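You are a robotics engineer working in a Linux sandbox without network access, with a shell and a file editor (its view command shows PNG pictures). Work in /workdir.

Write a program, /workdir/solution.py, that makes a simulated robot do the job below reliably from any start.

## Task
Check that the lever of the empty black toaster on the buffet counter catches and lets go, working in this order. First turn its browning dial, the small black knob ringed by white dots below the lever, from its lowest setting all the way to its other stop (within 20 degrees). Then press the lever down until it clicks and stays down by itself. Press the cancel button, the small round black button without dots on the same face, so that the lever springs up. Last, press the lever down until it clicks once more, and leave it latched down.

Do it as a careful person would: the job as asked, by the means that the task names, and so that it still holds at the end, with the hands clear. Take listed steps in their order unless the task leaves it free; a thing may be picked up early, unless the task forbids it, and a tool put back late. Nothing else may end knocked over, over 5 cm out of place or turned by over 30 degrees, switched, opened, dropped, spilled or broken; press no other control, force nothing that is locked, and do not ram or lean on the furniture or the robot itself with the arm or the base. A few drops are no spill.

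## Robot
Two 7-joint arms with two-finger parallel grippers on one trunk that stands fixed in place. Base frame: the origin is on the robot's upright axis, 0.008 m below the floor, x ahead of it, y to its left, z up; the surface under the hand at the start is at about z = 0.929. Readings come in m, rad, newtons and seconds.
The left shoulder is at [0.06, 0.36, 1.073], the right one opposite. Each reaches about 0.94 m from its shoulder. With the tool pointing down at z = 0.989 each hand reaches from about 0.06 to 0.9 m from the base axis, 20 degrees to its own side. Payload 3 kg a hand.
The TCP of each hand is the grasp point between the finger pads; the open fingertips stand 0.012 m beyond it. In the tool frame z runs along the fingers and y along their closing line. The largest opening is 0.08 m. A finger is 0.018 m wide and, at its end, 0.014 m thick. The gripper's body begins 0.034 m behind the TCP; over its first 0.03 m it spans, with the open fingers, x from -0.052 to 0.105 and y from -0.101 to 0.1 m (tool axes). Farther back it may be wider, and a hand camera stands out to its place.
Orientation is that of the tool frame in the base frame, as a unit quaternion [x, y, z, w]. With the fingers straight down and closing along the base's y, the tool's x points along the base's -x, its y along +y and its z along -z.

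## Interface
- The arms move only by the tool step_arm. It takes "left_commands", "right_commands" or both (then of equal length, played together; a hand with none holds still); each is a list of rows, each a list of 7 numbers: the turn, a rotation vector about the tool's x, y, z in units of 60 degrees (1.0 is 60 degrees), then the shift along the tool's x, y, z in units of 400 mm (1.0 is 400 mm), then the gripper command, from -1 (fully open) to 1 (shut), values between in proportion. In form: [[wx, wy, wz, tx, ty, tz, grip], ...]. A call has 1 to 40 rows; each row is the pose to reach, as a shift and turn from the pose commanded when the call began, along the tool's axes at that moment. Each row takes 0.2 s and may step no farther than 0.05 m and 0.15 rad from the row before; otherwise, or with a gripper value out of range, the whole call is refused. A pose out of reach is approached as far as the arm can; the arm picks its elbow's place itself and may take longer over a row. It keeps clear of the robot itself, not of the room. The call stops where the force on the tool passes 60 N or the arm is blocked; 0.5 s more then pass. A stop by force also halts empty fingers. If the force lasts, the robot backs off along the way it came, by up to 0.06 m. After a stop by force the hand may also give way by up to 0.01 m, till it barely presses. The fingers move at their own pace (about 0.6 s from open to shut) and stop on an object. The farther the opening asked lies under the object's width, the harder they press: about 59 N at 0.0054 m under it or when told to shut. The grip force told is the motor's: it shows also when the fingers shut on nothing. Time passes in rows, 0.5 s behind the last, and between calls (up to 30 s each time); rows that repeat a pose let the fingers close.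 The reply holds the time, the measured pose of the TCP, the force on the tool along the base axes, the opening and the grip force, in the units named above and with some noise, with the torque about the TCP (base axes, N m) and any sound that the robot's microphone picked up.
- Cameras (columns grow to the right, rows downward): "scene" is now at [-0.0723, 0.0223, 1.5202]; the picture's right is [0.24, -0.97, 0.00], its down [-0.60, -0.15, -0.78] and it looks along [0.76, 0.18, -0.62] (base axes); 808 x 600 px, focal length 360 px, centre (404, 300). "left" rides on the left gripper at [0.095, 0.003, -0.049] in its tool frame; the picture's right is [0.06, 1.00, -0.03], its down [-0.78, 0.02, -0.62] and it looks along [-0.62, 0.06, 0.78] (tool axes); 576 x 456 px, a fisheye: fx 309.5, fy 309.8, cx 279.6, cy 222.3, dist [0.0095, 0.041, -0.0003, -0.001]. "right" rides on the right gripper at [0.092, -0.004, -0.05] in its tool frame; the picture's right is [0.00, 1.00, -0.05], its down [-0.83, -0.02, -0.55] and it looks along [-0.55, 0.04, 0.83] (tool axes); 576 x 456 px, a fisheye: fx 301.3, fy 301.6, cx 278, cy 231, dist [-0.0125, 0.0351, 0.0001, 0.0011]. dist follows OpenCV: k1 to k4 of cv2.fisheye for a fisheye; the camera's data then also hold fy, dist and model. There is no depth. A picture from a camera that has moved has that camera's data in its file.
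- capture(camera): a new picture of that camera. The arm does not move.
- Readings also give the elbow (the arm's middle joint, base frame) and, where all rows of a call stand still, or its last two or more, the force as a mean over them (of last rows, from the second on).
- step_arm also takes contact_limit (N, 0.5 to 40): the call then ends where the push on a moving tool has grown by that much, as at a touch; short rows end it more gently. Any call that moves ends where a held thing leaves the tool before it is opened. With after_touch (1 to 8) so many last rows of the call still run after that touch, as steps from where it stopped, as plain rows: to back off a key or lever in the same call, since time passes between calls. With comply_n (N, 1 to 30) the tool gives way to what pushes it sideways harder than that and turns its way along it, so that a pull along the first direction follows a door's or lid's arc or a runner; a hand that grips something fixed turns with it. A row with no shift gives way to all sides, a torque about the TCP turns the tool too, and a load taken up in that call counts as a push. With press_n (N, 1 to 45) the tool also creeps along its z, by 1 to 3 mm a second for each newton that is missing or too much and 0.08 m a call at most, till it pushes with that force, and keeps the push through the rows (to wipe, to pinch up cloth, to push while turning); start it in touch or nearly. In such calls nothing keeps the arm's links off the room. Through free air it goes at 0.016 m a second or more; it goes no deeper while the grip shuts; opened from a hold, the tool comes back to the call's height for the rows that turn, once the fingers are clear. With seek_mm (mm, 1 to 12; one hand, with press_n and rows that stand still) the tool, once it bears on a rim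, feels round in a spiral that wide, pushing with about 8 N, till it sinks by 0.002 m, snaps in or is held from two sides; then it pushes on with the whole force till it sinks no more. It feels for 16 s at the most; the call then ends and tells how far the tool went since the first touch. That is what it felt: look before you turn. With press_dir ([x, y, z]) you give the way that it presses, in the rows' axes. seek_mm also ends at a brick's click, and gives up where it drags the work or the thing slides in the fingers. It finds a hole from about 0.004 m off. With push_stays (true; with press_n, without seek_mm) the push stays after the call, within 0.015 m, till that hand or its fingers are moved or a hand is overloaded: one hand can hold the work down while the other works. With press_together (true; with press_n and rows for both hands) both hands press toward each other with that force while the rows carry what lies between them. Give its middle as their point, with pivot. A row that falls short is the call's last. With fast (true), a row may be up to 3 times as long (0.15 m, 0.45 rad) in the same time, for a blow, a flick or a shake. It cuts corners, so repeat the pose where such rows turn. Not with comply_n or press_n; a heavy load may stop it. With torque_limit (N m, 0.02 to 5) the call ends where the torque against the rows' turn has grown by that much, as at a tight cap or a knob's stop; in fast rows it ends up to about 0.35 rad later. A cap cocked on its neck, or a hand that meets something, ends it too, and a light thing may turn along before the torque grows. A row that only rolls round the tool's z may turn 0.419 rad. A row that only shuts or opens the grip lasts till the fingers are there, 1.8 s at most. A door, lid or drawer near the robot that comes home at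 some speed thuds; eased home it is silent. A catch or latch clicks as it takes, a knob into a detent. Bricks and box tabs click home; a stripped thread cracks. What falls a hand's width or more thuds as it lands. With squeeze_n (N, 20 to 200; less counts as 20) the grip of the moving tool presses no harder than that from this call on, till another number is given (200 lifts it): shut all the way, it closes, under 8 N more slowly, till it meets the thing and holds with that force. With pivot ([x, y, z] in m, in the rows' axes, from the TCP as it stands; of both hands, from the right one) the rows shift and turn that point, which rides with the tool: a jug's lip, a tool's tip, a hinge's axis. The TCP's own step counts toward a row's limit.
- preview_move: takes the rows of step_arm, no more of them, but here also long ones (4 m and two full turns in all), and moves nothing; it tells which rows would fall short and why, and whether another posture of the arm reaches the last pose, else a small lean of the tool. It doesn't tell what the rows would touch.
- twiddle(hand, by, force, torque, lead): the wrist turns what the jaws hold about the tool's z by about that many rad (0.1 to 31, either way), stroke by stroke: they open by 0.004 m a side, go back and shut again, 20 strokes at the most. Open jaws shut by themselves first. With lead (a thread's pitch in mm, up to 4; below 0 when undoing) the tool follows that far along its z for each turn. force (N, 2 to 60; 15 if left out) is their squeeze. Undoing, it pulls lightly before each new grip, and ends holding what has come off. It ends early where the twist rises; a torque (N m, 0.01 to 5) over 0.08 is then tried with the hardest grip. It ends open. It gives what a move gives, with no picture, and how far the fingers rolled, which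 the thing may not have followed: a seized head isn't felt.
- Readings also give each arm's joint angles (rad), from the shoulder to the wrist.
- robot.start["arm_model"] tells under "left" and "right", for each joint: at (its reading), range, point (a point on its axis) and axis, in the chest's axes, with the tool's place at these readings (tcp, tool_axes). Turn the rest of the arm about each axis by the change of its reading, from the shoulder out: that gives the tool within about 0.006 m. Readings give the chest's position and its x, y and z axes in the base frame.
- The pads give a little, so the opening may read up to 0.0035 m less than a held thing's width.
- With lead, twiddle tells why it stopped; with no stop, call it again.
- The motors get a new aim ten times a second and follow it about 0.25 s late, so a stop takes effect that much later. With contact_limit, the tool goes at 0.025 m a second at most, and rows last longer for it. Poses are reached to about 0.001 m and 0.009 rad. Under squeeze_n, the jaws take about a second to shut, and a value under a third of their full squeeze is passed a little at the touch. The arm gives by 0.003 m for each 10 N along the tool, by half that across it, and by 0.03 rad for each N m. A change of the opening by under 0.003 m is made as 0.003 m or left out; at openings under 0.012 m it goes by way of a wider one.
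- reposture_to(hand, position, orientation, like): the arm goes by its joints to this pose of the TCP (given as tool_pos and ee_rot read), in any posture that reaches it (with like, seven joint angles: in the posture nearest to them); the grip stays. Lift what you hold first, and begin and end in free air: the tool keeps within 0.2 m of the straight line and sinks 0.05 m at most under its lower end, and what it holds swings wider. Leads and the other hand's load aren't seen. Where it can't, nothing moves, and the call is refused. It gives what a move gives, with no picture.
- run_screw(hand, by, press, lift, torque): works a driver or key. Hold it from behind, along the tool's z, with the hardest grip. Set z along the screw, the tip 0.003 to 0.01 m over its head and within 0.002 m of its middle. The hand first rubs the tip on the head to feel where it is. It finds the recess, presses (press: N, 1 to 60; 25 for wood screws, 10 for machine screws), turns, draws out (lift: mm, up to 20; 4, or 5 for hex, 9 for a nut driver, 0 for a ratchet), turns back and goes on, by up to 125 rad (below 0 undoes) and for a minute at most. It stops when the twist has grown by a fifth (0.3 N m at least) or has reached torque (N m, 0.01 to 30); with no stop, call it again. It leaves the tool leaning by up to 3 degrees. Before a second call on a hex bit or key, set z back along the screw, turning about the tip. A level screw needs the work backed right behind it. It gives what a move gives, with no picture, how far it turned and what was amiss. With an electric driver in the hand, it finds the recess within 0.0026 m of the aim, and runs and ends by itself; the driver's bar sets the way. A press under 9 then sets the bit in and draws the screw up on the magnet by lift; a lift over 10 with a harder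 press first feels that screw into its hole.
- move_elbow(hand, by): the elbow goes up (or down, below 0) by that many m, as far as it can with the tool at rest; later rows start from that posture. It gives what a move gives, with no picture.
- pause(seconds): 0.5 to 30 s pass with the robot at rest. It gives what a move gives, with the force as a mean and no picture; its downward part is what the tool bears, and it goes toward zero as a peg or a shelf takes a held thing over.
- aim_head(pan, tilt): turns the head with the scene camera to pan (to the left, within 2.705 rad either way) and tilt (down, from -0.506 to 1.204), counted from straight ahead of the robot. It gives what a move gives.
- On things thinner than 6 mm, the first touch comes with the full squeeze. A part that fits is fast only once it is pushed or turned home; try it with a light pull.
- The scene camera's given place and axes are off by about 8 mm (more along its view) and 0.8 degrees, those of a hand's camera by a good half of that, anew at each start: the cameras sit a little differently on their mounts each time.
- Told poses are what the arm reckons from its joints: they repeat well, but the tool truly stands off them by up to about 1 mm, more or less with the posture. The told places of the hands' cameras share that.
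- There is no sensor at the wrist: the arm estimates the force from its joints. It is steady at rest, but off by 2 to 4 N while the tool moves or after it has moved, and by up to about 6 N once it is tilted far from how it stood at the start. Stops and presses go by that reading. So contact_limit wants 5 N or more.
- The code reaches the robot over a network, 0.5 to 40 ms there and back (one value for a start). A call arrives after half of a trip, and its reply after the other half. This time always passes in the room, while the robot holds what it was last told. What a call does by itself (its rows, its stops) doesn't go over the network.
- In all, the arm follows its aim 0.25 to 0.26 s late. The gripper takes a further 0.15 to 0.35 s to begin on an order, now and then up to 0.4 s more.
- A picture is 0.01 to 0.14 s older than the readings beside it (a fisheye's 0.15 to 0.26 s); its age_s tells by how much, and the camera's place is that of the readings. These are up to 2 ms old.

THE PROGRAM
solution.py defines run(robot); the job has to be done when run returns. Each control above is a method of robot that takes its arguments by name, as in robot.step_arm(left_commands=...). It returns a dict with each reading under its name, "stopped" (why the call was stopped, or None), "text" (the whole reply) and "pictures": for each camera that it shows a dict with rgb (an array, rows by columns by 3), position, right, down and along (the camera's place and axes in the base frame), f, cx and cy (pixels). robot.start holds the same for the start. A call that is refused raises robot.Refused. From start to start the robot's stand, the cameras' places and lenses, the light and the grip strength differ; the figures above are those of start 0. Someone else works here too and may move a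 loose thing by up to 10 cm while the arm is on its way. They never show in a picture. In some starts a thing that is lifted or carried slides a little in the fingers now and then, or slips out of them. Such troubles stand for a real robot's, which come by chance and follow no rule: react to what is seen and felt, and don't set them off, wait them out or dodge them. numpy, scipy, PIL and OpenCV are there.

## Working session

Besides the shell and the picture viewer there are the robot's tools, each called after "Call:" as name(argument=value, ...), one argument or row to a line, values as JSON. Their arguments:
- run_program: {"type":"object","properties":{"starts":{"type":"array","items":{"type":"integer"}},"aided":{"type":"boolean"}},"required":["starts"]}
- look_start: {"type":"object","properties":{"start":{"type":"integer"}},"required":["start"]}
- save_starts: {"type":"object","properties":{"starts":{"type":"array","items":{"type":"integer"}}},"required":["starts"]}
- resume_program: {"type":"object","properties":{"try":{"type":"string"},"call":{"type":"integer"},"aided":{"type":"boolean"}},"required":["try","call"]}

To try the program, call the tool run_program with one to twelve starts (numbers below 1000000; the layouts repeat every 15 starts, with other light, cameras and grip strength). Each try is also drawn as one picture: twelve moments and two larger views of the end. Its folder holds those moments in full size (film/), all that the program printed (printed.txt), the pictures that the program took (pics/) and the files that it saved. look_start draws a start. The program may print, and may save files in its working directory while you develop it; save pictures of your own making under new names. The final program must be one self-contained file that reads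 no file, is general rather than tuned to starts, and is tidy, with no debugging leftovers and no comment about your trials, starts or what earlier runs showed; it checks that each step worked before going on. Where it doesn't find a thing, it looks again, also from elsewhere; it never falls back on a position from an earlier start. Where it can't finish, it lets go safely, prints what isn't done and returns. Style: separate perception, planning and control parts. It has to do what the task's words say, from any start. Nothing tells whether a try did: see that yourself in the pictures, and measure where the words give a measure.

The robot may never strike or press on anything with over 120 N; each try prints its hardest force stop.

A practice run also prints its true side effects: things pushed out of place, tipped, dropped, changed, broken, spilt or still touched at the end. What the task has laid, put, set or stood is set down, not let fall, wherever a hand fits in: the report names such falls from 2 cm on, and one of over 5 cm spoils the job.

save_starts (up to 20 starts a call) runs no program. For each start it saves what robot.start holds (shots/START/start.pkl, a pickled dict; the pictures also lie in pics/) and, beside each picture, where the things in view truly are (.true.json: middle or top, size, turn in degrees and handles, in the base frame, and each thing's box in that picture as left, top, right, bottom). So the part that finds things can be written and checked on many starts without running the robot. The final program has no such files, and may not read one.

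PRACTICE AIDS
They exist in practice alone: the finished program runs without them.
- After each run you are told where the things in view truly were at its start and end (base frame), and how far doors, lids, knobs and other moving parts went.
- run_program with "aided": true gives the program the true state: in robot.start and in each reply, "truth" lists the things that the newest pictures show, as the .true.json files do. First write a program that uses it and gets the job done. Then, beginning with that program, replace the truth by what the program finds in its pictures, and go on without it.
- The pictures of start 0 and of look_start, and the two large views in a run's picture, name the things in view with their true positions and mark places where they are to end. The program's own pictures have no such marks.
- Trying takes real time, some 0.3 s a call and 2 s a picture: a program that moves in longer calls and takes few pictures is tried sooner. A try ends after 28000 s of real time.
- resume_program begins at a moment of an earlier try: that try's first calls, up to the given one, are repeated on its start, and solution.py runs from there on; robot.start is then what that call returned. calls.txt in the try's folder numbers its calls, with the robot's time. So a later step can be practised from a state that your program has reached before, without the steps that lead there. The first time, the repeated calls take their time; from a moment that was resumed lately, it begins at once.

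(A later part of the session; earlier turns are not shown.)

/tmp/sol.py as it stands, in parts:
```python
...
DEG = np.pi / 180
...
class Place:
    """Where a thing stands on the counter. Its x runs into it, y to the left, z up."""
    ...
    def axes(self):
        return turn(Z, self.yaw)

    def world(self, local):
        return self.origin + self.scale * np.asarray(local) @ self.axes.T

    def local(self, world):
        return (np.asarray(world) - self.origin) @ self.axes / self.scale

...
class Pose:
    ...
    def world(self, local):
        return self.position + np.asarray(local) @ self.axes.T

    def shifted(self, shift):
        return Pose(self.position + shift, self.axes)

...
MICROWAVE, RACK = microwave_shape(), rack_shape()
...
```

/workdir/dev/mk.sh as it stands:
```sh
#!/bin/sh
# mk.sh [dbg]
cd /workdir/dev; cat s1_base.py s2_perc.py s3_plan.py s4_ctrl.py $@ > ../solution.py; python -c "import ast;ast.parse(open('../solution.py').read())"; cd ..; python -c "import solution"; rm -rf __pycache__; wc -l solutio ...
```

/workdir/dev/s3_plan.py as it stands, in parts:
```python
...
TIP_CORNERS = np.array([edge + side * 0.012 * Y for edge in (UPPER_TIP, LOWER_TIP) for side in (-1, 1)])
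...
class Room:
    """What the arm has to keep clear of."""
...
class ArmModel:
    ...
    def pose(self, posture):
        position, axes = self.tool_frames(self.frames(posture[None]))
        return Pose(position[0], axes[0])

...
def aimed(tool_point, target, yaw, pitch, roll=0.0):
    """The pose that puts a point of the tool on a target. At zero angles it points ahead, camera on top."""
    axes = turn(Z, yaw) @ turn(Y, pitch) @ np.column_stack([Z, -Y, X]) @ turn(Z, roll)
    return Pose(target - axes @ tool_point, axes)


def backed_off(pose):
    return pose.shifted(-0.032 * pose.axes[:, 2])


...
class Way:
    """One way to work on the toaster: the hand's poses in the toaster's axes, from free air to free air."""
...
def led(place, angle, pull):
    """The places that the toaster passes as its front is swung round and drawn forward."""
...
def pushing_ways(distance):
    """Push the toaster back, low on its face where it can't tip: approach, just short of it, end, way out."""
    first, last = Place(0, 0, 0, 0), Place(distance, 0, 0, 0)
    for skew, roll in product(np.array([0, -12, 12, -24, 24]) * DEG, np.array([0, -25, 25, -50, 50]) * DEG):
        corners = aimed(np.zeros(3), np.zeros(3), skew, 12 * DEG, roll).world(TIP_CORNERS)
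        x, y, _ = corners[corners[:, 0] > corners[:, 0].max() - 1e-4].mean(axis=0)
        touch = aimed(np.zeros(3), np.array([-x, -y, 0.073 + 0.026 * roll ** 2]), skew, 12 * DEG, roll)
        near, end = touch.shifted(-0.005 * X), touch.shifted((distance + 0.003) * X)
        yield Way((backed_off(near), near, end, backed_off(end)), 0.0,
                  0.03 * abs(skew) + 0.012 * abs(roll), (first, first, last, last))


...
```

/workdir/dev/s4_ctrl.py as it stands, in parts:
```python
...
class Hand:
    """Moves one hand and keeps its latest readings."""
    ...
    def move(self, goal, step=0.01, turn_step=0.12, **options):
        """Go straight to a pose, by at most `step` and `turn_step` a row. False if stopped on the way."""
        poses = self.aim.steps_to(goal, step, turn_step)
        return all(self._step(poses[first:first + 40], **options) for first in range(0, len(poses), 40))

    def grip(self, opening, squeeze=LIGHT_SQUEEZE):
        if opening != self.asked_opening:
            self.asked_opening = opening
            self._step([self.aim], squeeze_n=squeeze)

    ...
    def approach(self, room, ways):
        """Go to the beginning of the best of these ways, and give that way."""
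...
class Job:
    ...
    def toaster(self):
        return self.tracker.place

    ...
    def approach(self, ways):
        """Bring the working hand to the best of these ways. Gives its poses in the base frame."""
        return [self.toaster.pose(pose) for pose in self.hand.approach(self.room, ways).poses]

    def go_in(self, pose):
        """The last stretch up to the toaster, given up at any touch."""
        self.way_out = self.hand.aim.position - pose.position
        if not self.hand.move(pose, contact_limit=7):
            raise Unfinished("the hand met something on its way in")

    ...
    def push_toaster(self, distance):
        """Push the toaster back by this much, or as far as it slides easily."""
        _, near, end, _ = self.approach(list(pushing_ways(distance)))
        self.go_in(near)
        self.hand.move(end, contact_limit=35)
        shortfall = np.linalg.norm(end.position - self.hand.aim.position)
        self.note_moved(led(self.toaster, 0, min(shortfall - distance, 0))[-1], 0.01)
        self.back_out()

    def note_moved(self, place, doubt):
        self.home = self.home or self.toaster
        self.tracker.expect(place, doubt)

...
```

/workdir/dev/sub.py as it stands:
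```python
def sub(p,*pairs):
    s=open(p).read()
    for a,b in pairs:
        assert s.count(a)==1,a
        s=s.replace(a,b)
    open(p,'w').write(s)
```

```bash
cd /workdir/dev; python - <<'EOF'
from sub import sub
sub('s3_plan.py',("""        corners = aimed(np.zeros(3), np.zeros(3), skew, 12 * DEG, roll).world(TIP_CORNERS)
""","""        pitch = 15 * DEG + 0.18 * abs(roll)  # lifts the low end of the hand off the counter
        corners = aimed(np.zeros(3), np.zeros(3), skew, pitch, roll).world(TIP_CORNERS)
"""),("0.073 + 0.026 * roll ** 2]), skew, 12 * DEG, roll)","0.062 + 0.008 * roll ** 2]), skew, pitch, roll)"))
EOF
cat > e1.py <<'EOF'

def run(robot):
    np.set_printoptions(precision=1, suppress=True)
    robot.start['pictures'] = robot.capture(camera='left')['pictures']; h = Hand(robot, 'left'); h.asked_opening = 0
    T = Place(.6334, .2281, .927, 25.9 * DEG); A = T.axes
    room = Room(T, ((MICROWAVE, Place(.6, .1102, .927, 3 * DEG, .99)), (RACK, Place(.675, .5, .927, 24 * DEG, 1.02))))
    def show(n):
        print(n, T.local(h.pose.position) * 1e3, 'F', (h.reading['left_force'] - F0) @ A, (h.reading['stopped'] or '')[11:80], h.heard)
    h.move(h.aim.shifted(-.05 * A[:, 0]))
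    ways = list(pushing_ways(.05))
    _, near, end, _ = map(T.pose, h.approach(room, ways[3:5]).poses)
    print((A.T @ near.axes).T * 10)
    h.move(near, contact_limit=7); F0 = np.array(h.reading['left_force']); show('near')
    for k in range(4):
        ok = h.move(end, contact_limit=40); show('end')
        if ok: break
    h.move(h.aim.shifted(-.03 * A[:, 0]))
EOF
./mk.sh e1.py
```

```text
1279 solution.py
```

Call:
resume_program(
  try="029_start65",
  call=168,
)

```text
start 65: the program ran to its end; ended at 292 s after 10 calls; force stops 3, the hardest at 60 N; side effects: none; picture: runs/033_start65/film.png
truly, at the start (base frame, m): toaster browning dial middle [0.728, 0.171, 0.966], turned to 0.0 degrees (shut 0.0, open 250.0); toaster lever middle [0.793, 0.264, 1.054], slid to -0.0 (shut 0.0, open 0.076); microwave door middle [0.616, -0.083, 1.081], turned to 0.0 degrees (shut 0.0, open 100.0); dispenser napkin middle [0.759, -0.236, 1.317], its own corners [[0.704, -0.162, 1.317], [0.702, -0.301, 1.318], [0.81, -0.308, 1.318], [0.812, -0.169, 1.319]], 100% lying open; napkin dispenser middle [0.759, -0.233, 1.307], turned -89.0 degrees; wrapped napkin refill middle [0.759, -0.233, 1.277], turned -89.0 degrees; dispenser napkin middle [0.763, -0.236, 1.316], its own corners [[0.708, -0.162, 1.316], [0.706, -0.301, 1.316], [0.814, -0.308, 1.318], [0.816, -0.169, 1.316]], 100% lying open; wrapped napkin bundle middle [0.759, -0.233, 1.413], turned -89.0 degrees; breakfast plate middle [0.839, 0.017, 1.25], turned -141.0 degrees; breakfast plate middle [0.839, 0.016, 1.244], turned -147.0 degrees; breakfast plate middle [0.838, 0.016, 1.237], turned -145.0 degrees; breakfast plate middle [0.839, 0.016, 1.23], turned -142.0 degrees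; microwave time dial middle [0.593, -0.333, 1.087], turned to 0.0 degrees (shut 0.0, open 330.0)
truly, at the end (base frame, m): toaster browning dial middle [0.66, 0.203, 0.966], turned to 250.0 degrees (shut 0.0, open 250.0); toaster lever middle [0.744, 0.279, 1.054], slid to -0.0 (shut 0.0, open 0.076); toaster cancel button middle [0.636, 0.258, 0.966], slid to -0.0 (shut 0.0, open 0.002); toaster middle [0.771, 0.293, 1.023], turned -63.0 degrees; stirrer drawer middle [0.619, 0.381, 0.764], slid to 0.0 (shut 0.0, open 0.38); tea caddy middle [0.674, 0.5, 0.988], turned -65.0 degrees; wire tea rack middle [0.674, 0.5, 1.044], turned -65.0 degrees; microwave door middle [0.616, -0.083, 1.081], turned to 0.0 degrees (shut 0.0, open 100.0); microwave turntable middle [0.797, -0.09, 0.976], turned to 0.0 degrees (shut 0.0, open 90.0); breakfast plate middle [0.839, 0.016, 1.23], turned -142.0 degrees; breakfast plate middle [0.838, 0.016, 1.237], turned -145.0 degrees; breakfast plate middle [0.839, 0.016, 1.244], turned -147.0 degrees; breakfast plate middle [0.839, 0.017, 1.25], turned -141.0 degrees
truly, parts that move: toaster browning dial turns from 0 (shut) to 250 (open) degrees: 0 at the start, 0 to 250 on the way, 250 at the end; toaster lever slides from 0 (shut) to 76 (open) mm: -0 at the start, -0 to -0 on the way, -0 at the end; microwave door turns from 0 (shut) to 100 (open) degrees: 0 at the start, 0 to 0 on the way, 0 at the end; microwave time dial turns from 0 (shut) to 330 (open) degrees: 0 at the start, 0 to 0 on the way, 0 at the end; toaster cancel button slides from 0 (shut) to 2 (open) mm: -0 at the start, -0 to -0 on the way, -0 at the end; stirrer drawer slides from 0 (shut) to 380 (open) mm: 0 at the start, 0 to 0 on the way, 0 at the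 end; microwave turntable turns from 0 (shut) to 90 (open) degrees: 0 at the start, 0 to 0 on the way, 0 at the end
[[ 2.6  7.7  5.9]
 [ 3.1 -6.4  7. ]
 [ 9.1  0.  -4.1]]
near [-21.8   0.9  67.8] F [0. 0. 0.]  
end [-19.3   1.3  67.9] F [-1.3  1.1  0.5] row 2 (left hand): the force on the tool passed its limit at 60 N (th 
end [-4.7 -3.6 69.2] F [-1.   0.4  1.2] row 4 (left hand): the force on the tool passed its limit at 60 N (th 
end [-2.  -4.4 69.1] F [-2.3  1.9  1.8] row 3 (left hand): the force on the tool changed by as much as was as 
end [-1.  -4.1 68.9] F [-2.9  1.6  2.8] row 2 (left hand): the force on the tool passed its limit at 60 N (th
```

```bash
cd /workdir/dev; python - <<'EOF'
from sub import sub
sub('e1.py',("""    for k in range(4):
        ok = h.move(end, contact_limit=40); show('end')
        if ok: break
""","""    h.move(near.shifted(A @ (.013, 0, .009)), step=.0015, contact_limit=40); show('ramp')
    for x, st in ((.04, .003), (.075, .01)):
        ok = h.move(near.shifted(A @ (x, 0, .009)), step=st, contact_limit=40); show('end')
    h.move(near.shifted(A @ (.062, 0, 0)), step=.002); show('down')
"""))
EOF
./mk.sh e1.py
```

```text
1280 solution.py
```

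Call:
resume_program(
  try="029_start65",
  call=168,
)

```text
start 65: the program ran to its end; ended at 295 s after 10 calls; force stops 2, the hardest at 60 N; side effects: none; picture: runs/034_start65/film.png
truly, at the start (base frame, m): toaster browning dial middle [0.728, 0.171, 0.966], turned to 0.0 degrees (shut 0.0, open 250.0); toaster lever middle [0.793, 0.264, 1.054], slid to -0.0 (shut 0.0, open 0.076); microwave door middle [0.616, -0.083, 1.081], turned to 0.0 degrees (shut 0.0, open 100.0); dispenser napkin middle [0.759, -0.236, 1.317], its own corners [[0.704, -0.162, 1.317], [0.702, -0.301, 1.318], [0.81, -0.308, 1.318], [0.812, -0.169, 1.319]], 100% lying open; napkin dispenser middle [0.759, -0.233, 1.307], turned -89.0 degrees; wrapped napkin refill middle [0.759, -0.233, 1.277], turned -89.0 degrees; dispenser napkin middle [0.763, -0.236, 1.316], its own corners [[0.708, -0.162, 1.316], [0.706, -0.301, 1.316], [0.814, -0.308, 1.318], [0.816, -0.169, 1.316]], 100% lying open; wrapped napkin bundle middle [0.759, -0.233, 1.413], turned -89.0 degrees; breakfast plate middle [0.839, 0.017, 1.25], turned -141.0 degrees; breakfast plate middle [0.839, 0.016, 1.244], turned -147.0 degrees; breakfast plate middle [0.838, 0.016, 1.237], turned -145.0 degrees; breakfast plate middle [0.839, 0.016, 1.23], turned -142.0 degrees; microwave time dial middle [0.593, -0.333, 1.087], turned to 0.0 degrees (shut 0.0, open 330.0)
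truly, at the end (base frame, m): toaster browning dial middle [0.673, 0.206, 0.966], turned to 250.0 degrees (shut 0.0, open 250.0); toaster lever middle [0.756, 0.283, 1.054], slid to -0.0 (shut 0.0, open 0.076); toaster cancel button middle [0.648, 0.261, 0.966], slid to -0.0 (shut 0.0, open 0.002); toaster middle [0.784, 0.297, 1.023], turned -62.0 degrees; tea caddy middle [0.674, 0.5, 0.988], turned -65.0 degrees; stirrer drawer middle [0.619, 0.381, 0.764], slid to 0.0 (shut 0.0, open 0.38); wire tea rack middle [0.674, 0.5, 1.044], turned -65.0 degrees; microwave door middle [0.616, -0.083, 1.081], turned to 0.0 degrees (shut 0.0, open 100.0); microwave turntable middle [0.797, -0.09, 0.976], turned to 0.0 degrees (shut 0.0, open 90.0); breakfast plate middle [0.839, 0.016, 1.23], turned -142.0 degrees; breakfast plate middle [0.838, 0.016, 1.237], turned -145.0 degrees; breakfast plate middle [0.839, 0.016, 1.244], turned -147.0 degrees; breakfast plate middle [0.839, 0.017, 1.25], turned -141.0 degrees
truly, parts that move: toaster browning dial turns from 0 (shut) to 250 (open) degrees: 0 at the start, 0 to 250 on the way, 250 at the end; toaster lever slides from 0 (shut) to 76 (open) mm: -0 at the start, -0 to -0 on the way, -0 at the end; microwave door turns from 0 (shut) to 100 (open) degrees: 0 at the start, 0 to 0 on the way, 0 at the end; microwave time dial turns from 0 (shut) to 330 (open) degrees: 0 at the start, 0 to 0 on the way, 0 at the end; toaster cancel button slides from 0 (shut) to 2 (open) mm: -0 at the start, -0 to -0 on the way, -0 at the end; stirrer drawer slides from 0 (shut) to 380 (open) mm: 0 at the start, 0 to 0 on the way, 0 at the end; microwave turntable turns from 0 (shut) to 90 (open) degrees: 0 at the start, 0 to 0 on the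 way, 0 at the end
[[ 2.6  7.7  5.9]
 [ 3.1 -6.4  7. ]
 [ 9.1  0.  -4.1]]
near [-22.    1.2  67.7] F [0. 0. 0.]  
ramp [-15.2  -0.9  75. ] F [-11.7  -0.9  -3.3]  
end [ 4.8 -3.  77.7] F [-1.  -0.4  1. ] row 10 (left hand): the force on the tool changed by as much as was a 
end [10.8 -4.3 78.6] F [-4.3  2.   0.7] row 3 (left hand): the force on the tool passed its limit at 60 N (th 
down [11.8 -5.2 78.4] F [-4.4  1.   2.4] row 8 (left hand): the force on the tool passed its limit at 60 N (th
```

```bash
cd /workdir; grep -rho "passed its limit at [0-9]* N" runs | sort | uniq -c; grep -rl "passed its limit" runs | head; echo; for f in runs/02[4-9]*/o.txt; do grep -B1 "contact_limit': 35" $f | python -c "
import sys,re
L=[l for l in sys.stdin if 'step' in l]
for a,b in zip(L[::2],L[1::2]):
    v=lambda l,k:[float(x) for x in re.findall(r'\[([^\]]*)\]',l)[k].split()]
    import numpy as np
    print('$f'[5:-6],'%.0f mm'%np.linalg.norm(np.subtract(v(b,0),v(a,0))),np.subtract(v(b,1),v(a,1)).round(0),'STOP' if 'stopped' in b else '')
"; done; ls runs/034_start65
```

```text
     14 passed its limit at 60 N
runs/031_start65/printed.txt
runs/033_start65/printed.txt
runs/029_start65/o.txt
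runs/034_start65/printed.txt
runs/032_start65/printed.txt

024_start20 54 mm [-8. -2.  4.] 
024_start25 100 mm [-10.  -4.   4.] 
025_start30 95 mm [-8. -1.  4.] 
025_start35 26 mm [1. 1. 2.] STOP
025_start40 103 mm [-11.  -3.   5.] 
027_start38 26 mm [-3.  1.  1.] 
027_start55 114 mm [-6. -4.  4.] 
027_start60 37 mm [-3.  0.  1.] 
027_start70 101 mm [-9. -4.  6.] 
029_start65 3 mm [-1.  0. -0.] STOP
029_start65 8 mm [-5.  1. -1.] STOP
029_start65 5 mm [-5.  1.  2.] STOP
029_start65 4 mm [1. 1. 1.] STOP
029_start65 11 mm [-3. -1.  1.] STOP
029_start65 11 mm [ 1. -1. -0.] STOP
029_start65 10 mm [ 2. -0.  0.] STOP
029_start85 47 mm [ 2. -1. -3.] STOP
029_start85 76 mm [-4. -2.  3.] 
calls.txt
film
film.png
pics
printed.txt
solution.py
```

```bash
cd /workdir/dev; python - <<'EOF'
import re
s=open('e1.py').read()
a=s.index("    h.move(near.shifted(A @ (.013"); b=s.index("    h.move(h.aim.shifted(-.03")
s=s[:a]+"""    for x, st in ((.045, .0006), (.075, .0012)):
      for k in range(4):
        ok = h.move(near.shifted(A @ (x, 0, 0.003)), step=st, contact_limit=40); show(st)
        if ok: break
"""+s[b:]
open('e1.py','w').write(s)
EOF
./mk.sh e1.py
```

```text
1280 solution.py
```

Call:
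resume_program(
  try="029_start65",
  call=168,
)

```text
start 65: the program ran to its end; ended at 322 s after 13 calls; force stops 3, the hardest at 60 N; side effects: none; picture: runs/035_start65/film.png
truly, at the start (base frame, m): toaster browning dial middle [0.728, 0.171, 0.966], turned to 0.0 degrees (shut 0.0, open 250.0); toaster lever middle [0.793, 0.264, 1.054], slid to -0.0 (shut 0.0, open 0.076); microwave door middle [0.616, -0.083, 1.081], turned to 0.0 degrees (shut 0.0, open 100.0); dispenser napkin middle [0.759, -0.236, 1.317], its own corners [[0.704, -0.162, 1.317], [0.702, -0.301, 1.318], [0.81, -0.308, 1.318], [0.812, -0.169, 1.319]], 100% lying open; napkin dispenser middle [0.759, -0.233, 1.307], turned -89.0 degrees; wrapped napkin refill middle [0.759, -0.233, 1.277], turned -89.0 degrees; dispenser napkin middle [0.763, -0.236, 1.316], its own corners [[0.708, -0.162, 1.316], [0.706, -0.301, 1.316], [0.814, -0.308, 1.318], [0.816, -0.169, 1.316]], 100% lying open; wrapped napkin bundle middle [0.759, -0.233, 1.413], turned -89.0 degrees; breakfast plate middle [0.839, 0.017, 1.25], turned -141.0 degrees; breakfast plate middle [0.839, 0.016, 1.244], turned -147.0 degrees; breakfast plate middle [0.838, 0.016, 1.237], turned -145.0 degrees; breakfast plate middle [0.839, 0.016, 1.23], turned -142.0 degrees; microwave time dial middle [0.593, -0.333, 1.087], turned to 0.0 degrees (shut 0.0, open 330.0)
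truly, at the end (base frame, m): toaster browning dial middle [0.7, 0.222, 0.966], turned to 250.0 degrees (shut 0.0, open 250.0); toaster lever middle [0.784, 0.298, 1.054], slid to -0.0 (shut 0.0, open 0.076); toaster cancel button middle [0.676, 0.277, 0.966], slid to -0.0 (shut 0.0, open 0.002); toaster middle [0.811, 0.313, 1.023], turned -63.0 degrees; tea caddy middle [0.674, 0.5, 0.988], turned -65.0 degrees; wire tea rack middle [0.674, 0.5, 1.044], turned -65.0 degrees; stirrer drawer middle [0.619, 0.381, 0.764], slid to 0.0 (shut 0.0, open 0.38); microwave door middle [0.616, -0.083, 1.081], turned to 0.0 degrees (shut 0.0, open 100.0); microwave turntable middle [0.797, -0.09, 0.976], turned to 0.0 degrees (shut 0.0, open 90.0); breakfast plate middle [0.839, 0.016, 1.23], turned -142.0 degrees; breakfast plate middle [0.838, 0.016, 1.237], turned -145.0 degrees; breakfast plate middle [0.839, 0.016, 1.244], turned -147.0 degrees; breakfast plate middle [0.839, 0.017, 1.25], turned -141.0 degrees
truly, parts that move: toaster browning dial turns from 0 (shut) to 250 (open) degrees: 0 at the start, 0 to 250 on the way, 250 at the end; toaster lever slides from 0 (shut) to 76 (open) mm: -0 at the start, -0 to -0 on the way, -0 at the end; microwave door turns from 0 (shut) to 100 (open) degrees: 0 at the start, 0 to 0 on the way, 0 at the end; microwave time dial turns from 0 (shut) to 330 (open) degrees: 0 at the start, 0 to 0 on the way, 0 at the end; toaster cancel button slides from 0 (shut) to 2 (open) mm: -0 at the start, -0 to -0 on the way, -0 at the end; stirrer drawer slides from 0 (shut) to 380 (open) mm: 0 at the start, 0 to 0 on the way, 0 at the end; microwave turntable turns from 0 (shut) to 90 (open) degrees: 0 at the start, 0 to 0 on the way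, 0 at the end
[[ 2.6  7.7  5.9]
 [ 3.1 -6.4  7. ]
 [ 9.1  0.  -4.1]]
near [-21.6   1.4  68.2] F [0. 0. 0.]  
0.0006 [-0.  -2.3 70.8] F [-3.7  2.7  1.5] row 16 (left hand): the force on the tool passed its limit at 60 N (t 
0.0006 [ 5.7 -4.5 71.5] F [-3.6  1.1  2.4] row 26 (left hand): the force on the tool passed its limit at 60 N (t 
0.0006 [14.3 -2.1 73.1] F [-21.2   0.7   5.7]  
0.0012 [34.7 -2.1 73.5] F [-0.2  0.8  1.1] row 21 (left hand): the force on the tool changed by as much as was a 
0.0012 [38.2 -3.4 74.1] F [-2.8  2.2  3. ] row 15 (left hand): the force on the tool passed its limit at 60 N (t 
0.0012 [43.1 -3.7 74.7] F [-22.   -0.1   9.1]
```

```bash
cd /workdir/dev; python - <<'EOF'
from sub import sub
sub('e1.py',("    h.move(near, contact_limit=7)","    h.grip(.016); near = near.shifted(-.001 * A[:, 0] + .005 * A[:, 1]); h.move(near, contact_limit=7)"),("((.045, .0006), (.075, .0012))","((.045, .002), (.075, .01))"))
EOF
./mk.sh e1.py
```

```text
1280 solution.py
```

Call:
resume_program(
  try="029_start65",
  call=168,
)

```text
start 65: the program ran to its end; ended at 300 s after 13 calls; force stops 3, the hardest at 60 N; side effects: none; picture: runs/036_start65/film.png
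truly, at the start (base frame, m): toaster browning dial middle [0.728, 0.171, 0.966], turned to 0.0 degrees (shut 0.0, open 250.0); toaster lever middle [0.793, 0.264, 1.054], slid to -0.0 (shut 0.0, open 0.076); microwave door middle [0.616, -0.083, 1.081], turned to 0.0 degrees (shut 0.0, open 100.0); dispenser napkin middle [0.759, -0.236, 1.317], its own corners [[0.704, -0.162, 1.317], [0.702, -0.301, 1.318], [0.81, -0.308, 1.318], [0.812, -0.169, 1.319]], 100% lying open; napkin dispenser middle [0.759, -0.233, 1.307], turned -89.0 degrees; wrapped napkin refill middle [0.759, -0.233, 1.277], turned -89.0 degrees; dispenser napkin middle [0.763, -0.236, 1.316], its own corners [[0.708, -0.162, 1.316], [0.706, -0.301, 1.316], [0.814, -0.308, 1.318], [0.816, -0.169, 1.316]], 100% lying open; wrapped napkin bundle middle [0.759, -0.233, 1.413], turned -89.0 degrees; breakfast plate middle [0.839, 0.017, 1.25], turned -141.0 degrees; breakfast plate middle [0.839, 0.016, 1.244], turned -147.0 degrees; breakfast plate middle [0.838, 0.016, 1.237], turned -145.0 degrees; breakfast plate middle [0.839, 0.016, 1.23], turned -142.0 degrees; microwave time dial middle [0.593, -0.333, 1.087], turned to 0.0 degrees (shut 0.0, open 330.0)
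truly, at the end (base frame, m): toaster browning dial middle [0.697, 0.224, 0.966], turned to 250.0 degrees (shut 0.0, open 250.0); toaster lever middle [0.782, 0.299, 1.054], slid to -0.0 (shut 0.0, open 0.076); toaster cancel button middle [0.674, 0.28, 0.966], slid to -0.0 (shut 0.0, open 0.002); toaster middle [0.81, 0.313, 1.023], turned -64.0 degrees; tea caddy middle [0.674, 0.5, 0.988], turned -65.0 degrees; tea sachet middle [0.726, 0.485, 0.943], turned -66.0 degrees; wire tea rack middle [0.674, 0.5, 1.044], turned -65.0 degrees; stirrer drawer middle [0.619, 0.381, 0.764], slid to 0.0 (shut 0.0, open 0.38); microwave door middle [0.616, -0.083, 1.081], turned to 0.0 degrees (shut 0.0, open 100.0); microwave turntable middle [0.797, -0.09, 0.976], turned to 0.0 degrees (shut 0.0, open 90.0); breakfast plate middle [0.839, 0.016, 1.23], turned -142.0 degrees; breakfast plate middle [0.838, 0.016, 1.237], turned -145.0 degrees; breakfast plate middle [0.839, 0.016, 1.244], turned -147.0 degrees; breakfast plate middle [0.839, 0.017, 1.25], turned -141.0 degrees
truly, parts that move: toaster browning dial turns from 0 (shut) to 250 (open) degrees: 0 at the start, 0 to 250 on the way, 250 at the end; toaster lever slides from 0 (shut) to 76 (open) mm: -0 at the start, -0 to -0 on the way, -0 at the end; microwave door turns from 0 (shut) to 100 (open) degrees: 0 at the start, 0 to 0 on the way, 0 at the end; microwave time dial turns from 0 (shut) to 330 (open) degrees: 0 at the start, 0 to 0 on the way, 0 at the end; toaster cancel button slides from 0 (shut) to 2 (open) mm: -0 at the start, -0 to -0 on the way, -0 at the end; stirrer drawer slides from 0 (shut) to 380 (open) mm: 0 at the start, 0 to 0 on the way, 0 at the end; microwave turntable turns from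 0 (shut) to 90 (open) degrees: 0 at the start, 0 to 0 on the way, 0 at the end
[[ 2.6  7.7  5.9]
 [ 3.1 -6.4  7. ]
 [ 9.1  0.  -4.1]]
near [-22.8   6.   67.7] F [0. 0. 0.]  
0.002 [-4.2  1.7 71. ] F [-1.3  0.4  1.5] row 17 (left hand): the force on the tool passed its limit at 60 N (t 
0.002 [12.5  3.1 73.9] F [-22.4   1.    8.3]  
0.01 [19.6  1.7 74.4] F [-2.5  2.   4. ] row 3 (left hand): the force on the tool passed its limit at 60 N (th 
0.01 [32.5 -1.5 74.6] F [-3.   0.5  3.4] row 4 (left hand): the force on the tool passed its limit at 60 N (th 
0.01 [37.3  0.3 74.4] F [ 0.5 -0.8  0.9] row 3 (left hand): the force on the tool changed by as much as was as 
0.01 [40.3  2.  73.7] F [-24.2   1.    8. ]
```

```bash
cd /workdir/dev; python - <<'EOF'
s=open('e1.py').read()
s=s.replace("    h.grip(.016); near = near.shifted(-.001 * A[:, 0] + .005 * A[:, 1]); h.move(near, contact_limit=7)","    h.move(near, contact_limit=7)")
a=s.index("    for x, st in"); b=s.index("    h.move(h.aim.shifted(-.03")
s=s[:a]+"""    for k in range(9):
        ok = h.move(h.aim.shifted(A @ (.008, 0, 0.0006)), step=.004); show(k)
"""+s[b:]
open('e1.py','w').write(s)
EOF
./mk.sh e1.py
```

```text
1278 solution.py
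```

Call:
resume_program(
  try="029_start65",
  call=168,
)

```text
start 65: the program ran to its end; ended at 296 s after 15 calls; force stops 3, the hardest at 60 N; side effects: none; picture: runs/037_start65/film.png
truly, at the start (base frame, m): toaster browning dial middle [0.728, 0.171, 0.966], turned to 0.0 degrees (shut 0.0, open 250.0); toaster lever middle [0.793, 0.264, 1.054], slid to -0.0 (shut 0.0, open 0.076); microwave door middle [0.616, -0.083, 1.081], turned to 0.0 degrees (shut 0.0, open 100.0); dispenser napkin middle [0.759, -0.236, 1.317], its own corners [[0.704, -0.162, 1.317], [0.702, -0.301, 1.318], [0.81, -0.308, 1.318], [0.812, -0.169, 1.319]], 100% lying open; napkin dispenser middle [0.759, -0.233, 1.307], turned -89.0 degrees; wrapped napkin refill middle [0.759, -0.233, 1.277], turned -89.0 degrees; dispenser napkin middle [0.763, -0.236, 1.316], its own corners [[0.708, -0.162, 1.316], [0.706, -0.301, 1.316], [0.814, -0.308, 1.318], [0.816, -0.169, 1.316]], 100% lying open; wrapped napkin bundle middle [0.759, -0.233, 1.413], turned -89.0 degrees; breakfast plate middle [0.839, 0.017, 1.25], turned -141.0 degrees; breakfast plate middle [0.839, 0.016, 1.244], turned -147.0 degrees; breakfast plate middle [0.838, 0.016, 1.237], turned -145.0 degrees; breakfast plate middle [0.839, 0.016, 1.23], turned -142.0 degrees; microwave time dial middle [0.593, -0.333, 1.087], turned to 0.0 degrees (shut 0.0, open 330.0)
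truly, at the end (base frame, m): toaster browning dial middle [0.673, 0.204, 0.966], turned to 250.0 degrees (shut 0.0, open 250.0); toaster lever middle [0.755, 0.282, 1.054], slid to -0.0 (shut 0.0, open 0.076); toaster cancel button middle [0.648, 0.258, 0.966], slid to -0.0 (shut 0.0, open 0.002); toaster middle [0.782, 0.296, 1.023], turned -62.0 degrees; stirrer drawer middle [0.619, 0.381, 0.764], slid to 0.0 (shut 0.0, open 0.38); tea caddy middle [0.674, 0.5, 0.988], turned -65.0 degrees; wire tea rack middle [0.674, 0.5, 1.044], turned -65.0 degrees; microwave door middle [0.616, -0.083, 1.081], turned to 0.0 degrees (shut 0.0, open 100.0); microwave turntable middle [0.797, -0.09, 0.976], turned to 0.0 degrees (shut 0.0, open 90.0); breakfast plate middle [0.839, 0.016, 1.23], turned -142.0 degrees; breakfast plate middle [0.838, 0.016, 1.237], turned -145.0 degrees; breakfast plate middle [0.839, 0.016, 1.244], turned -147.0 degrees; breakfast plate middle [0.839, 0.017, 1.25], turned -141.0 degrees
truly, parts that move: toaster browning dial turns from 0 (shut) to 250 (open) degrees: 0 at the start, 0 to 250 on the way, 250 at the end; toaster lever slides from 0 (shut) to 76 (open) mm: -0 at the start, -0 to -0 on the way, -0 at the end; microwave door turns from 0 (shut) to 100 (open) degrees: 0 at the start, 0 to 0 on the way, 0 at the end; microwave time dial turns from 0 (shut) to 330 (open) degrees: 0 at the start, 0 to 0 on the way, 0 at the end; toaster cancel button slides from 0 (shut) to 2 (open) mm: -0 at the start, -0 to -0 on the way, -0 at the end; stirrer drawer slides from 0 (shut) to 380 (open) mm: 0 at the start, 0 to 0 on the way, 0 at the end; microwave turntable turns from 0 (shut) to 90 (open) degrees: 0 at the start, 0 to 0 on the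 way, 0 at the end
[[ 2.6  7.7  5.9]
 [ 3.1 -6.4  7. ]
 [ 9.1  0.  -4.1]]
near [-22.    1.4  68.1] F [0. 0. 0.]  
0 [-19.    0.5  68.1] F [-11.9   3.2   0.5]  
1 [-14.2  -1.6  69.5] F [-18.2   1.8   1.7]  
2 [-6.4 -2.  70.8] F [-18.8   0.8   4. ]  
3 [-3.3 -2.3 70.3] F [-5.5  3.1  1.6] row 3 (left hand): the force on the tool passed its limit at 60 N (th 
4 [-2.3 -4.3 70.9] F [-17.2   3.7   0.8]  
5 [ 3.9 -5.  72.6] F [-21.6   2.3   2.2]  
6 [ 5.1 -5.6 72.2] F [-3.7  2.8  2.3] row 2 (left hand): the force on the tool passed its limit at 60 N (th 
7 [ 6.5 -7.8 72.9] F [-16.5   1.2   0.5]  
8 [10.6 -8.9 73.2] F [-4.3  2.4  2.3] row 3 (left hand): the force on the tool passed its limit at 60 N (th
```

```bash
cd /workdir/dev; python - <<'EOF'
from sub import sub
sub('s4_ctrl.py',('''        """Push the toaster back by this much, or as far as it slides easily."""
        _, near, end, _ = self.approach(list(pushing_ways(distance)))
        self.go_in(near)
        self.hand.move(end, contact_limit=35)
        shortfall = np.linalg.norm(end.position - self.hand.aim.position)
        self.note_moved(led(self.toaster, 0, min(shortfall - distance, 0))[-1], 0.01)
''','''        """Push the toaster back by this much. After a stop the push goes on, as long as it gains ground."""
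        _, near, touch, end, _ = self.approach(list(pushing_ways(distance)))
        self.go_in(near)
        arrived, pushed, stalls = False, 0.0, 0
        while not arrived and stalls < 3:
            arrived = self.hand.move(end, step=0.002, contact_limit=40)
            reached = (self.hand.pose.position - touch.position) @ self.toaster.axes[:, 0]
            stalls += reached < pushed + 0.002
            pushed = max(pushed, reached)
        self.note_moved(led(self.toaster, 0, -pushed)[-1], 0.01)
'''))
sub('s3_plan.py',("approach, just short of it, end, way out.","approach, near, touch, end, way out."),
("""        near, end = touch.shifted(-0.005 * X), touch.shifted((distance + 0.003) * X)
        yield Way((backed_off(near), near, end, backed_off(end)), 0.0,
                  0.03 * abs(skew) + 0.012 * abs(roll), (first, first, last, last))
""","""        rising = X + 0.1 * Z  # so that the fingers don't bear down on it
        near, end = touch.shifted(-0.005 * rising), touch.shifted((distance + 0.003) * rising)
        yield Way((backed_off(near), near, touch, end, backed_off(end)), 0.0,
                  0.03 * abs(skew) + 0.012 * abs(roll), (first, first, first, last, last))
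"""))
EOF
./mk.sh dbg.py; cat mc.py; nproc; timeout 500 python p3.py
```

```text
1319 solution.py
import os;os.environ['OMP_NUM_THREADS']=os.environ['OPENBLAS_NUM_THREADS']='1'
from lay import *
import time,sys,glob,multiprocessing as mp
S=load('s1_base.py','s2_perc.py','s3_plan.py');L=layouts(S);D=S.DEG;ST=sorted(glob.glob('../shots/*/start.pkl'))
def one(a):
    s,seed=a;g=np.random.default_rng(seed*100+s);r0=L[s];st=pickle.load(open(ST[g.integers(len(ST))],'rb'))
    r0=S.replace(r0,neighbours=tuple((sh,S.replace(p,x=p.x+g.normal(0,.003),y=p.y+g.normal(0,.003),yaw=p.yaw+g.normal(0,1.2*D))) for sh,p in r0.neighbours))
    h=S.sides_by_preference(st,r0.toaster)[0]
    arm=S.ArmModel(st,h);P=S.Planner(arm);q=np.array(st[h+'_joint angles']);r=r0;o=[]
    q=arm.solve(S.aimed(np.zeros(3),r.toaster.origin+(-.2,0,.35),0,70*D,np.pi),q[None],30)[0][0]
    def go(ways,tag):
        nonlocal q
        for w,rt in P.approaches(r,q,ways):
            q=rt[-1];Q=[q]
            for p in w.poses[1:]: q=arm.solve(r.toaster.pose(p),q[None],8)[0][0];Q.append(q)
            Q=np.array(Q);gp=r.gap(arm.bulk(Q,False)).min();hg=r.gap_to_neighbours(arm.bulk(Q,True)).min()
            if hg<.005 or gp<.008: o.append('%s(h%d g%d)'%(tag,hg*1e3,gp*1e3))
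            return
        o.append(tag+'FAIL')
    for tasks,far in (((S.DIAL_WAYS,S.CANCEL_WAYS,S.LEVER_WAYS),2.7),((S.LEVER_WAYS,),.75)):
        for k in range(6):
            sh=P.shift(r,r0.toaster,tasks,far)
            if sh is None: o.append('NOSHIFT');break
            if not any(sh): break
            o.append('[%d %d]'%(round(sh[0]/D),round(sh[1]*1e3)))
            if sh[0] or sh[1]>0:
                sh=(sh[0],max(sh[1],0));go(S.leading_ways(*sh),'S');e=(-.003-abs(g.normal(0,.025))*abs(sh[0]),g.normal(0,.002),0);ye=g.normal(0,.1)*abs(sh[0])+g.normal(0,.3)*sh[1]
            else: go(S.pushing_ways(-sh[1]),'P');e=(g.normal(0,.002),g.normal(0,.002),0);ye=g.normal(0,.4)*sh[1]
            t=S.led(r.toaster,*sh)[-1];x,y,_=t.world(e)
            r=S.replace(r,toaster=S.replace(t,x=x,y=y,yaw=t.yaw+ye));o.append('%.2f'%S.departure(r.toaster,r0.toaster));go(P.viewpoints(r,0,.28),'v')
        else: o.append('LOOP')
        for tag,ways in zip('DCL'[-len(tasks):],tasks): go(P.viewpoints(r,0,.18),'v');go(ways,tag)
        o.append('|')
    return '%d %s '%(s,h[0])+' '.join(o)
if __name__=='__main__':
    with mp.Pool() as p:
        for l in p.imap(one,[(int(s),k) for s in sys.argv[2:] for k in range(int(sys.argv[1]))]): print(l,flush=True)
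2
0 l v2 v3 [-12 20] S6 b44 dep0.7 v2 D1(h14)(s0.11) C1 L1 L1 12s
1 r v3 D4 C1 L1 L1 3s
2 r v3 v7 [-12 10] S1 b23 dep0.6 v2 D1 C1 L1 L1 7s
3 r v3 [-6 10] S1 b45 dep0.3 v2 D1 C1(h14) L1 L1 8s
4 r v3 v2 [-2 10] S2 b24 dep0.2 v2 D1 C1 L1 L1 7s
5 l v2 v3 [-26 40] S5(h12) b10 dep1.4 v2 D1 C1(h14) L1 [12 -30] S2 b20 dep1.0 [0 -30] P2 b51 dep0.6 L3 20s
6 r v5 [-2 10] S1 b42 dep0.2 v2 D1 C1 L1 L1 7s
7 r v3 D3(h10) C1 L1 L1 4s
8 r v3 v6 [-10 10] S1 b20 dep0.5 v2 D1 C1 L1 L1 7s
9 r v3 v2 v3 [8 10] S1 b35 dep0.4 v2 D1 C1 L1 L1 9s
10 l v2 [-6 120] S5 b9 dep2.4 v2 D1 C1 L1 [0 -100] P1(h13)(g17) b9 dep0.4 v3 L1 14s
11 r v5 v4 [-8 20] S1 b3 dep0.5 v2 D1(h8) C1(h13) L1 L1 7s
12 l v2 v3 [-14 10] S1 b40 dep0.6 v2 D1 C1 L1 L1 7s
13 l v5 v7 [38 10] S6(h7) b12 dep1.6 v3 D1 C1 L1 [-28 0] S2 b18 dep0.5 v2 L3 39s
14 l v2 v2 [30 20] S4(h14) b10 dep1.4 v3 D1 C1 L1 [-20 0] S4 b14 dep0.6 v2 L3 24s
```

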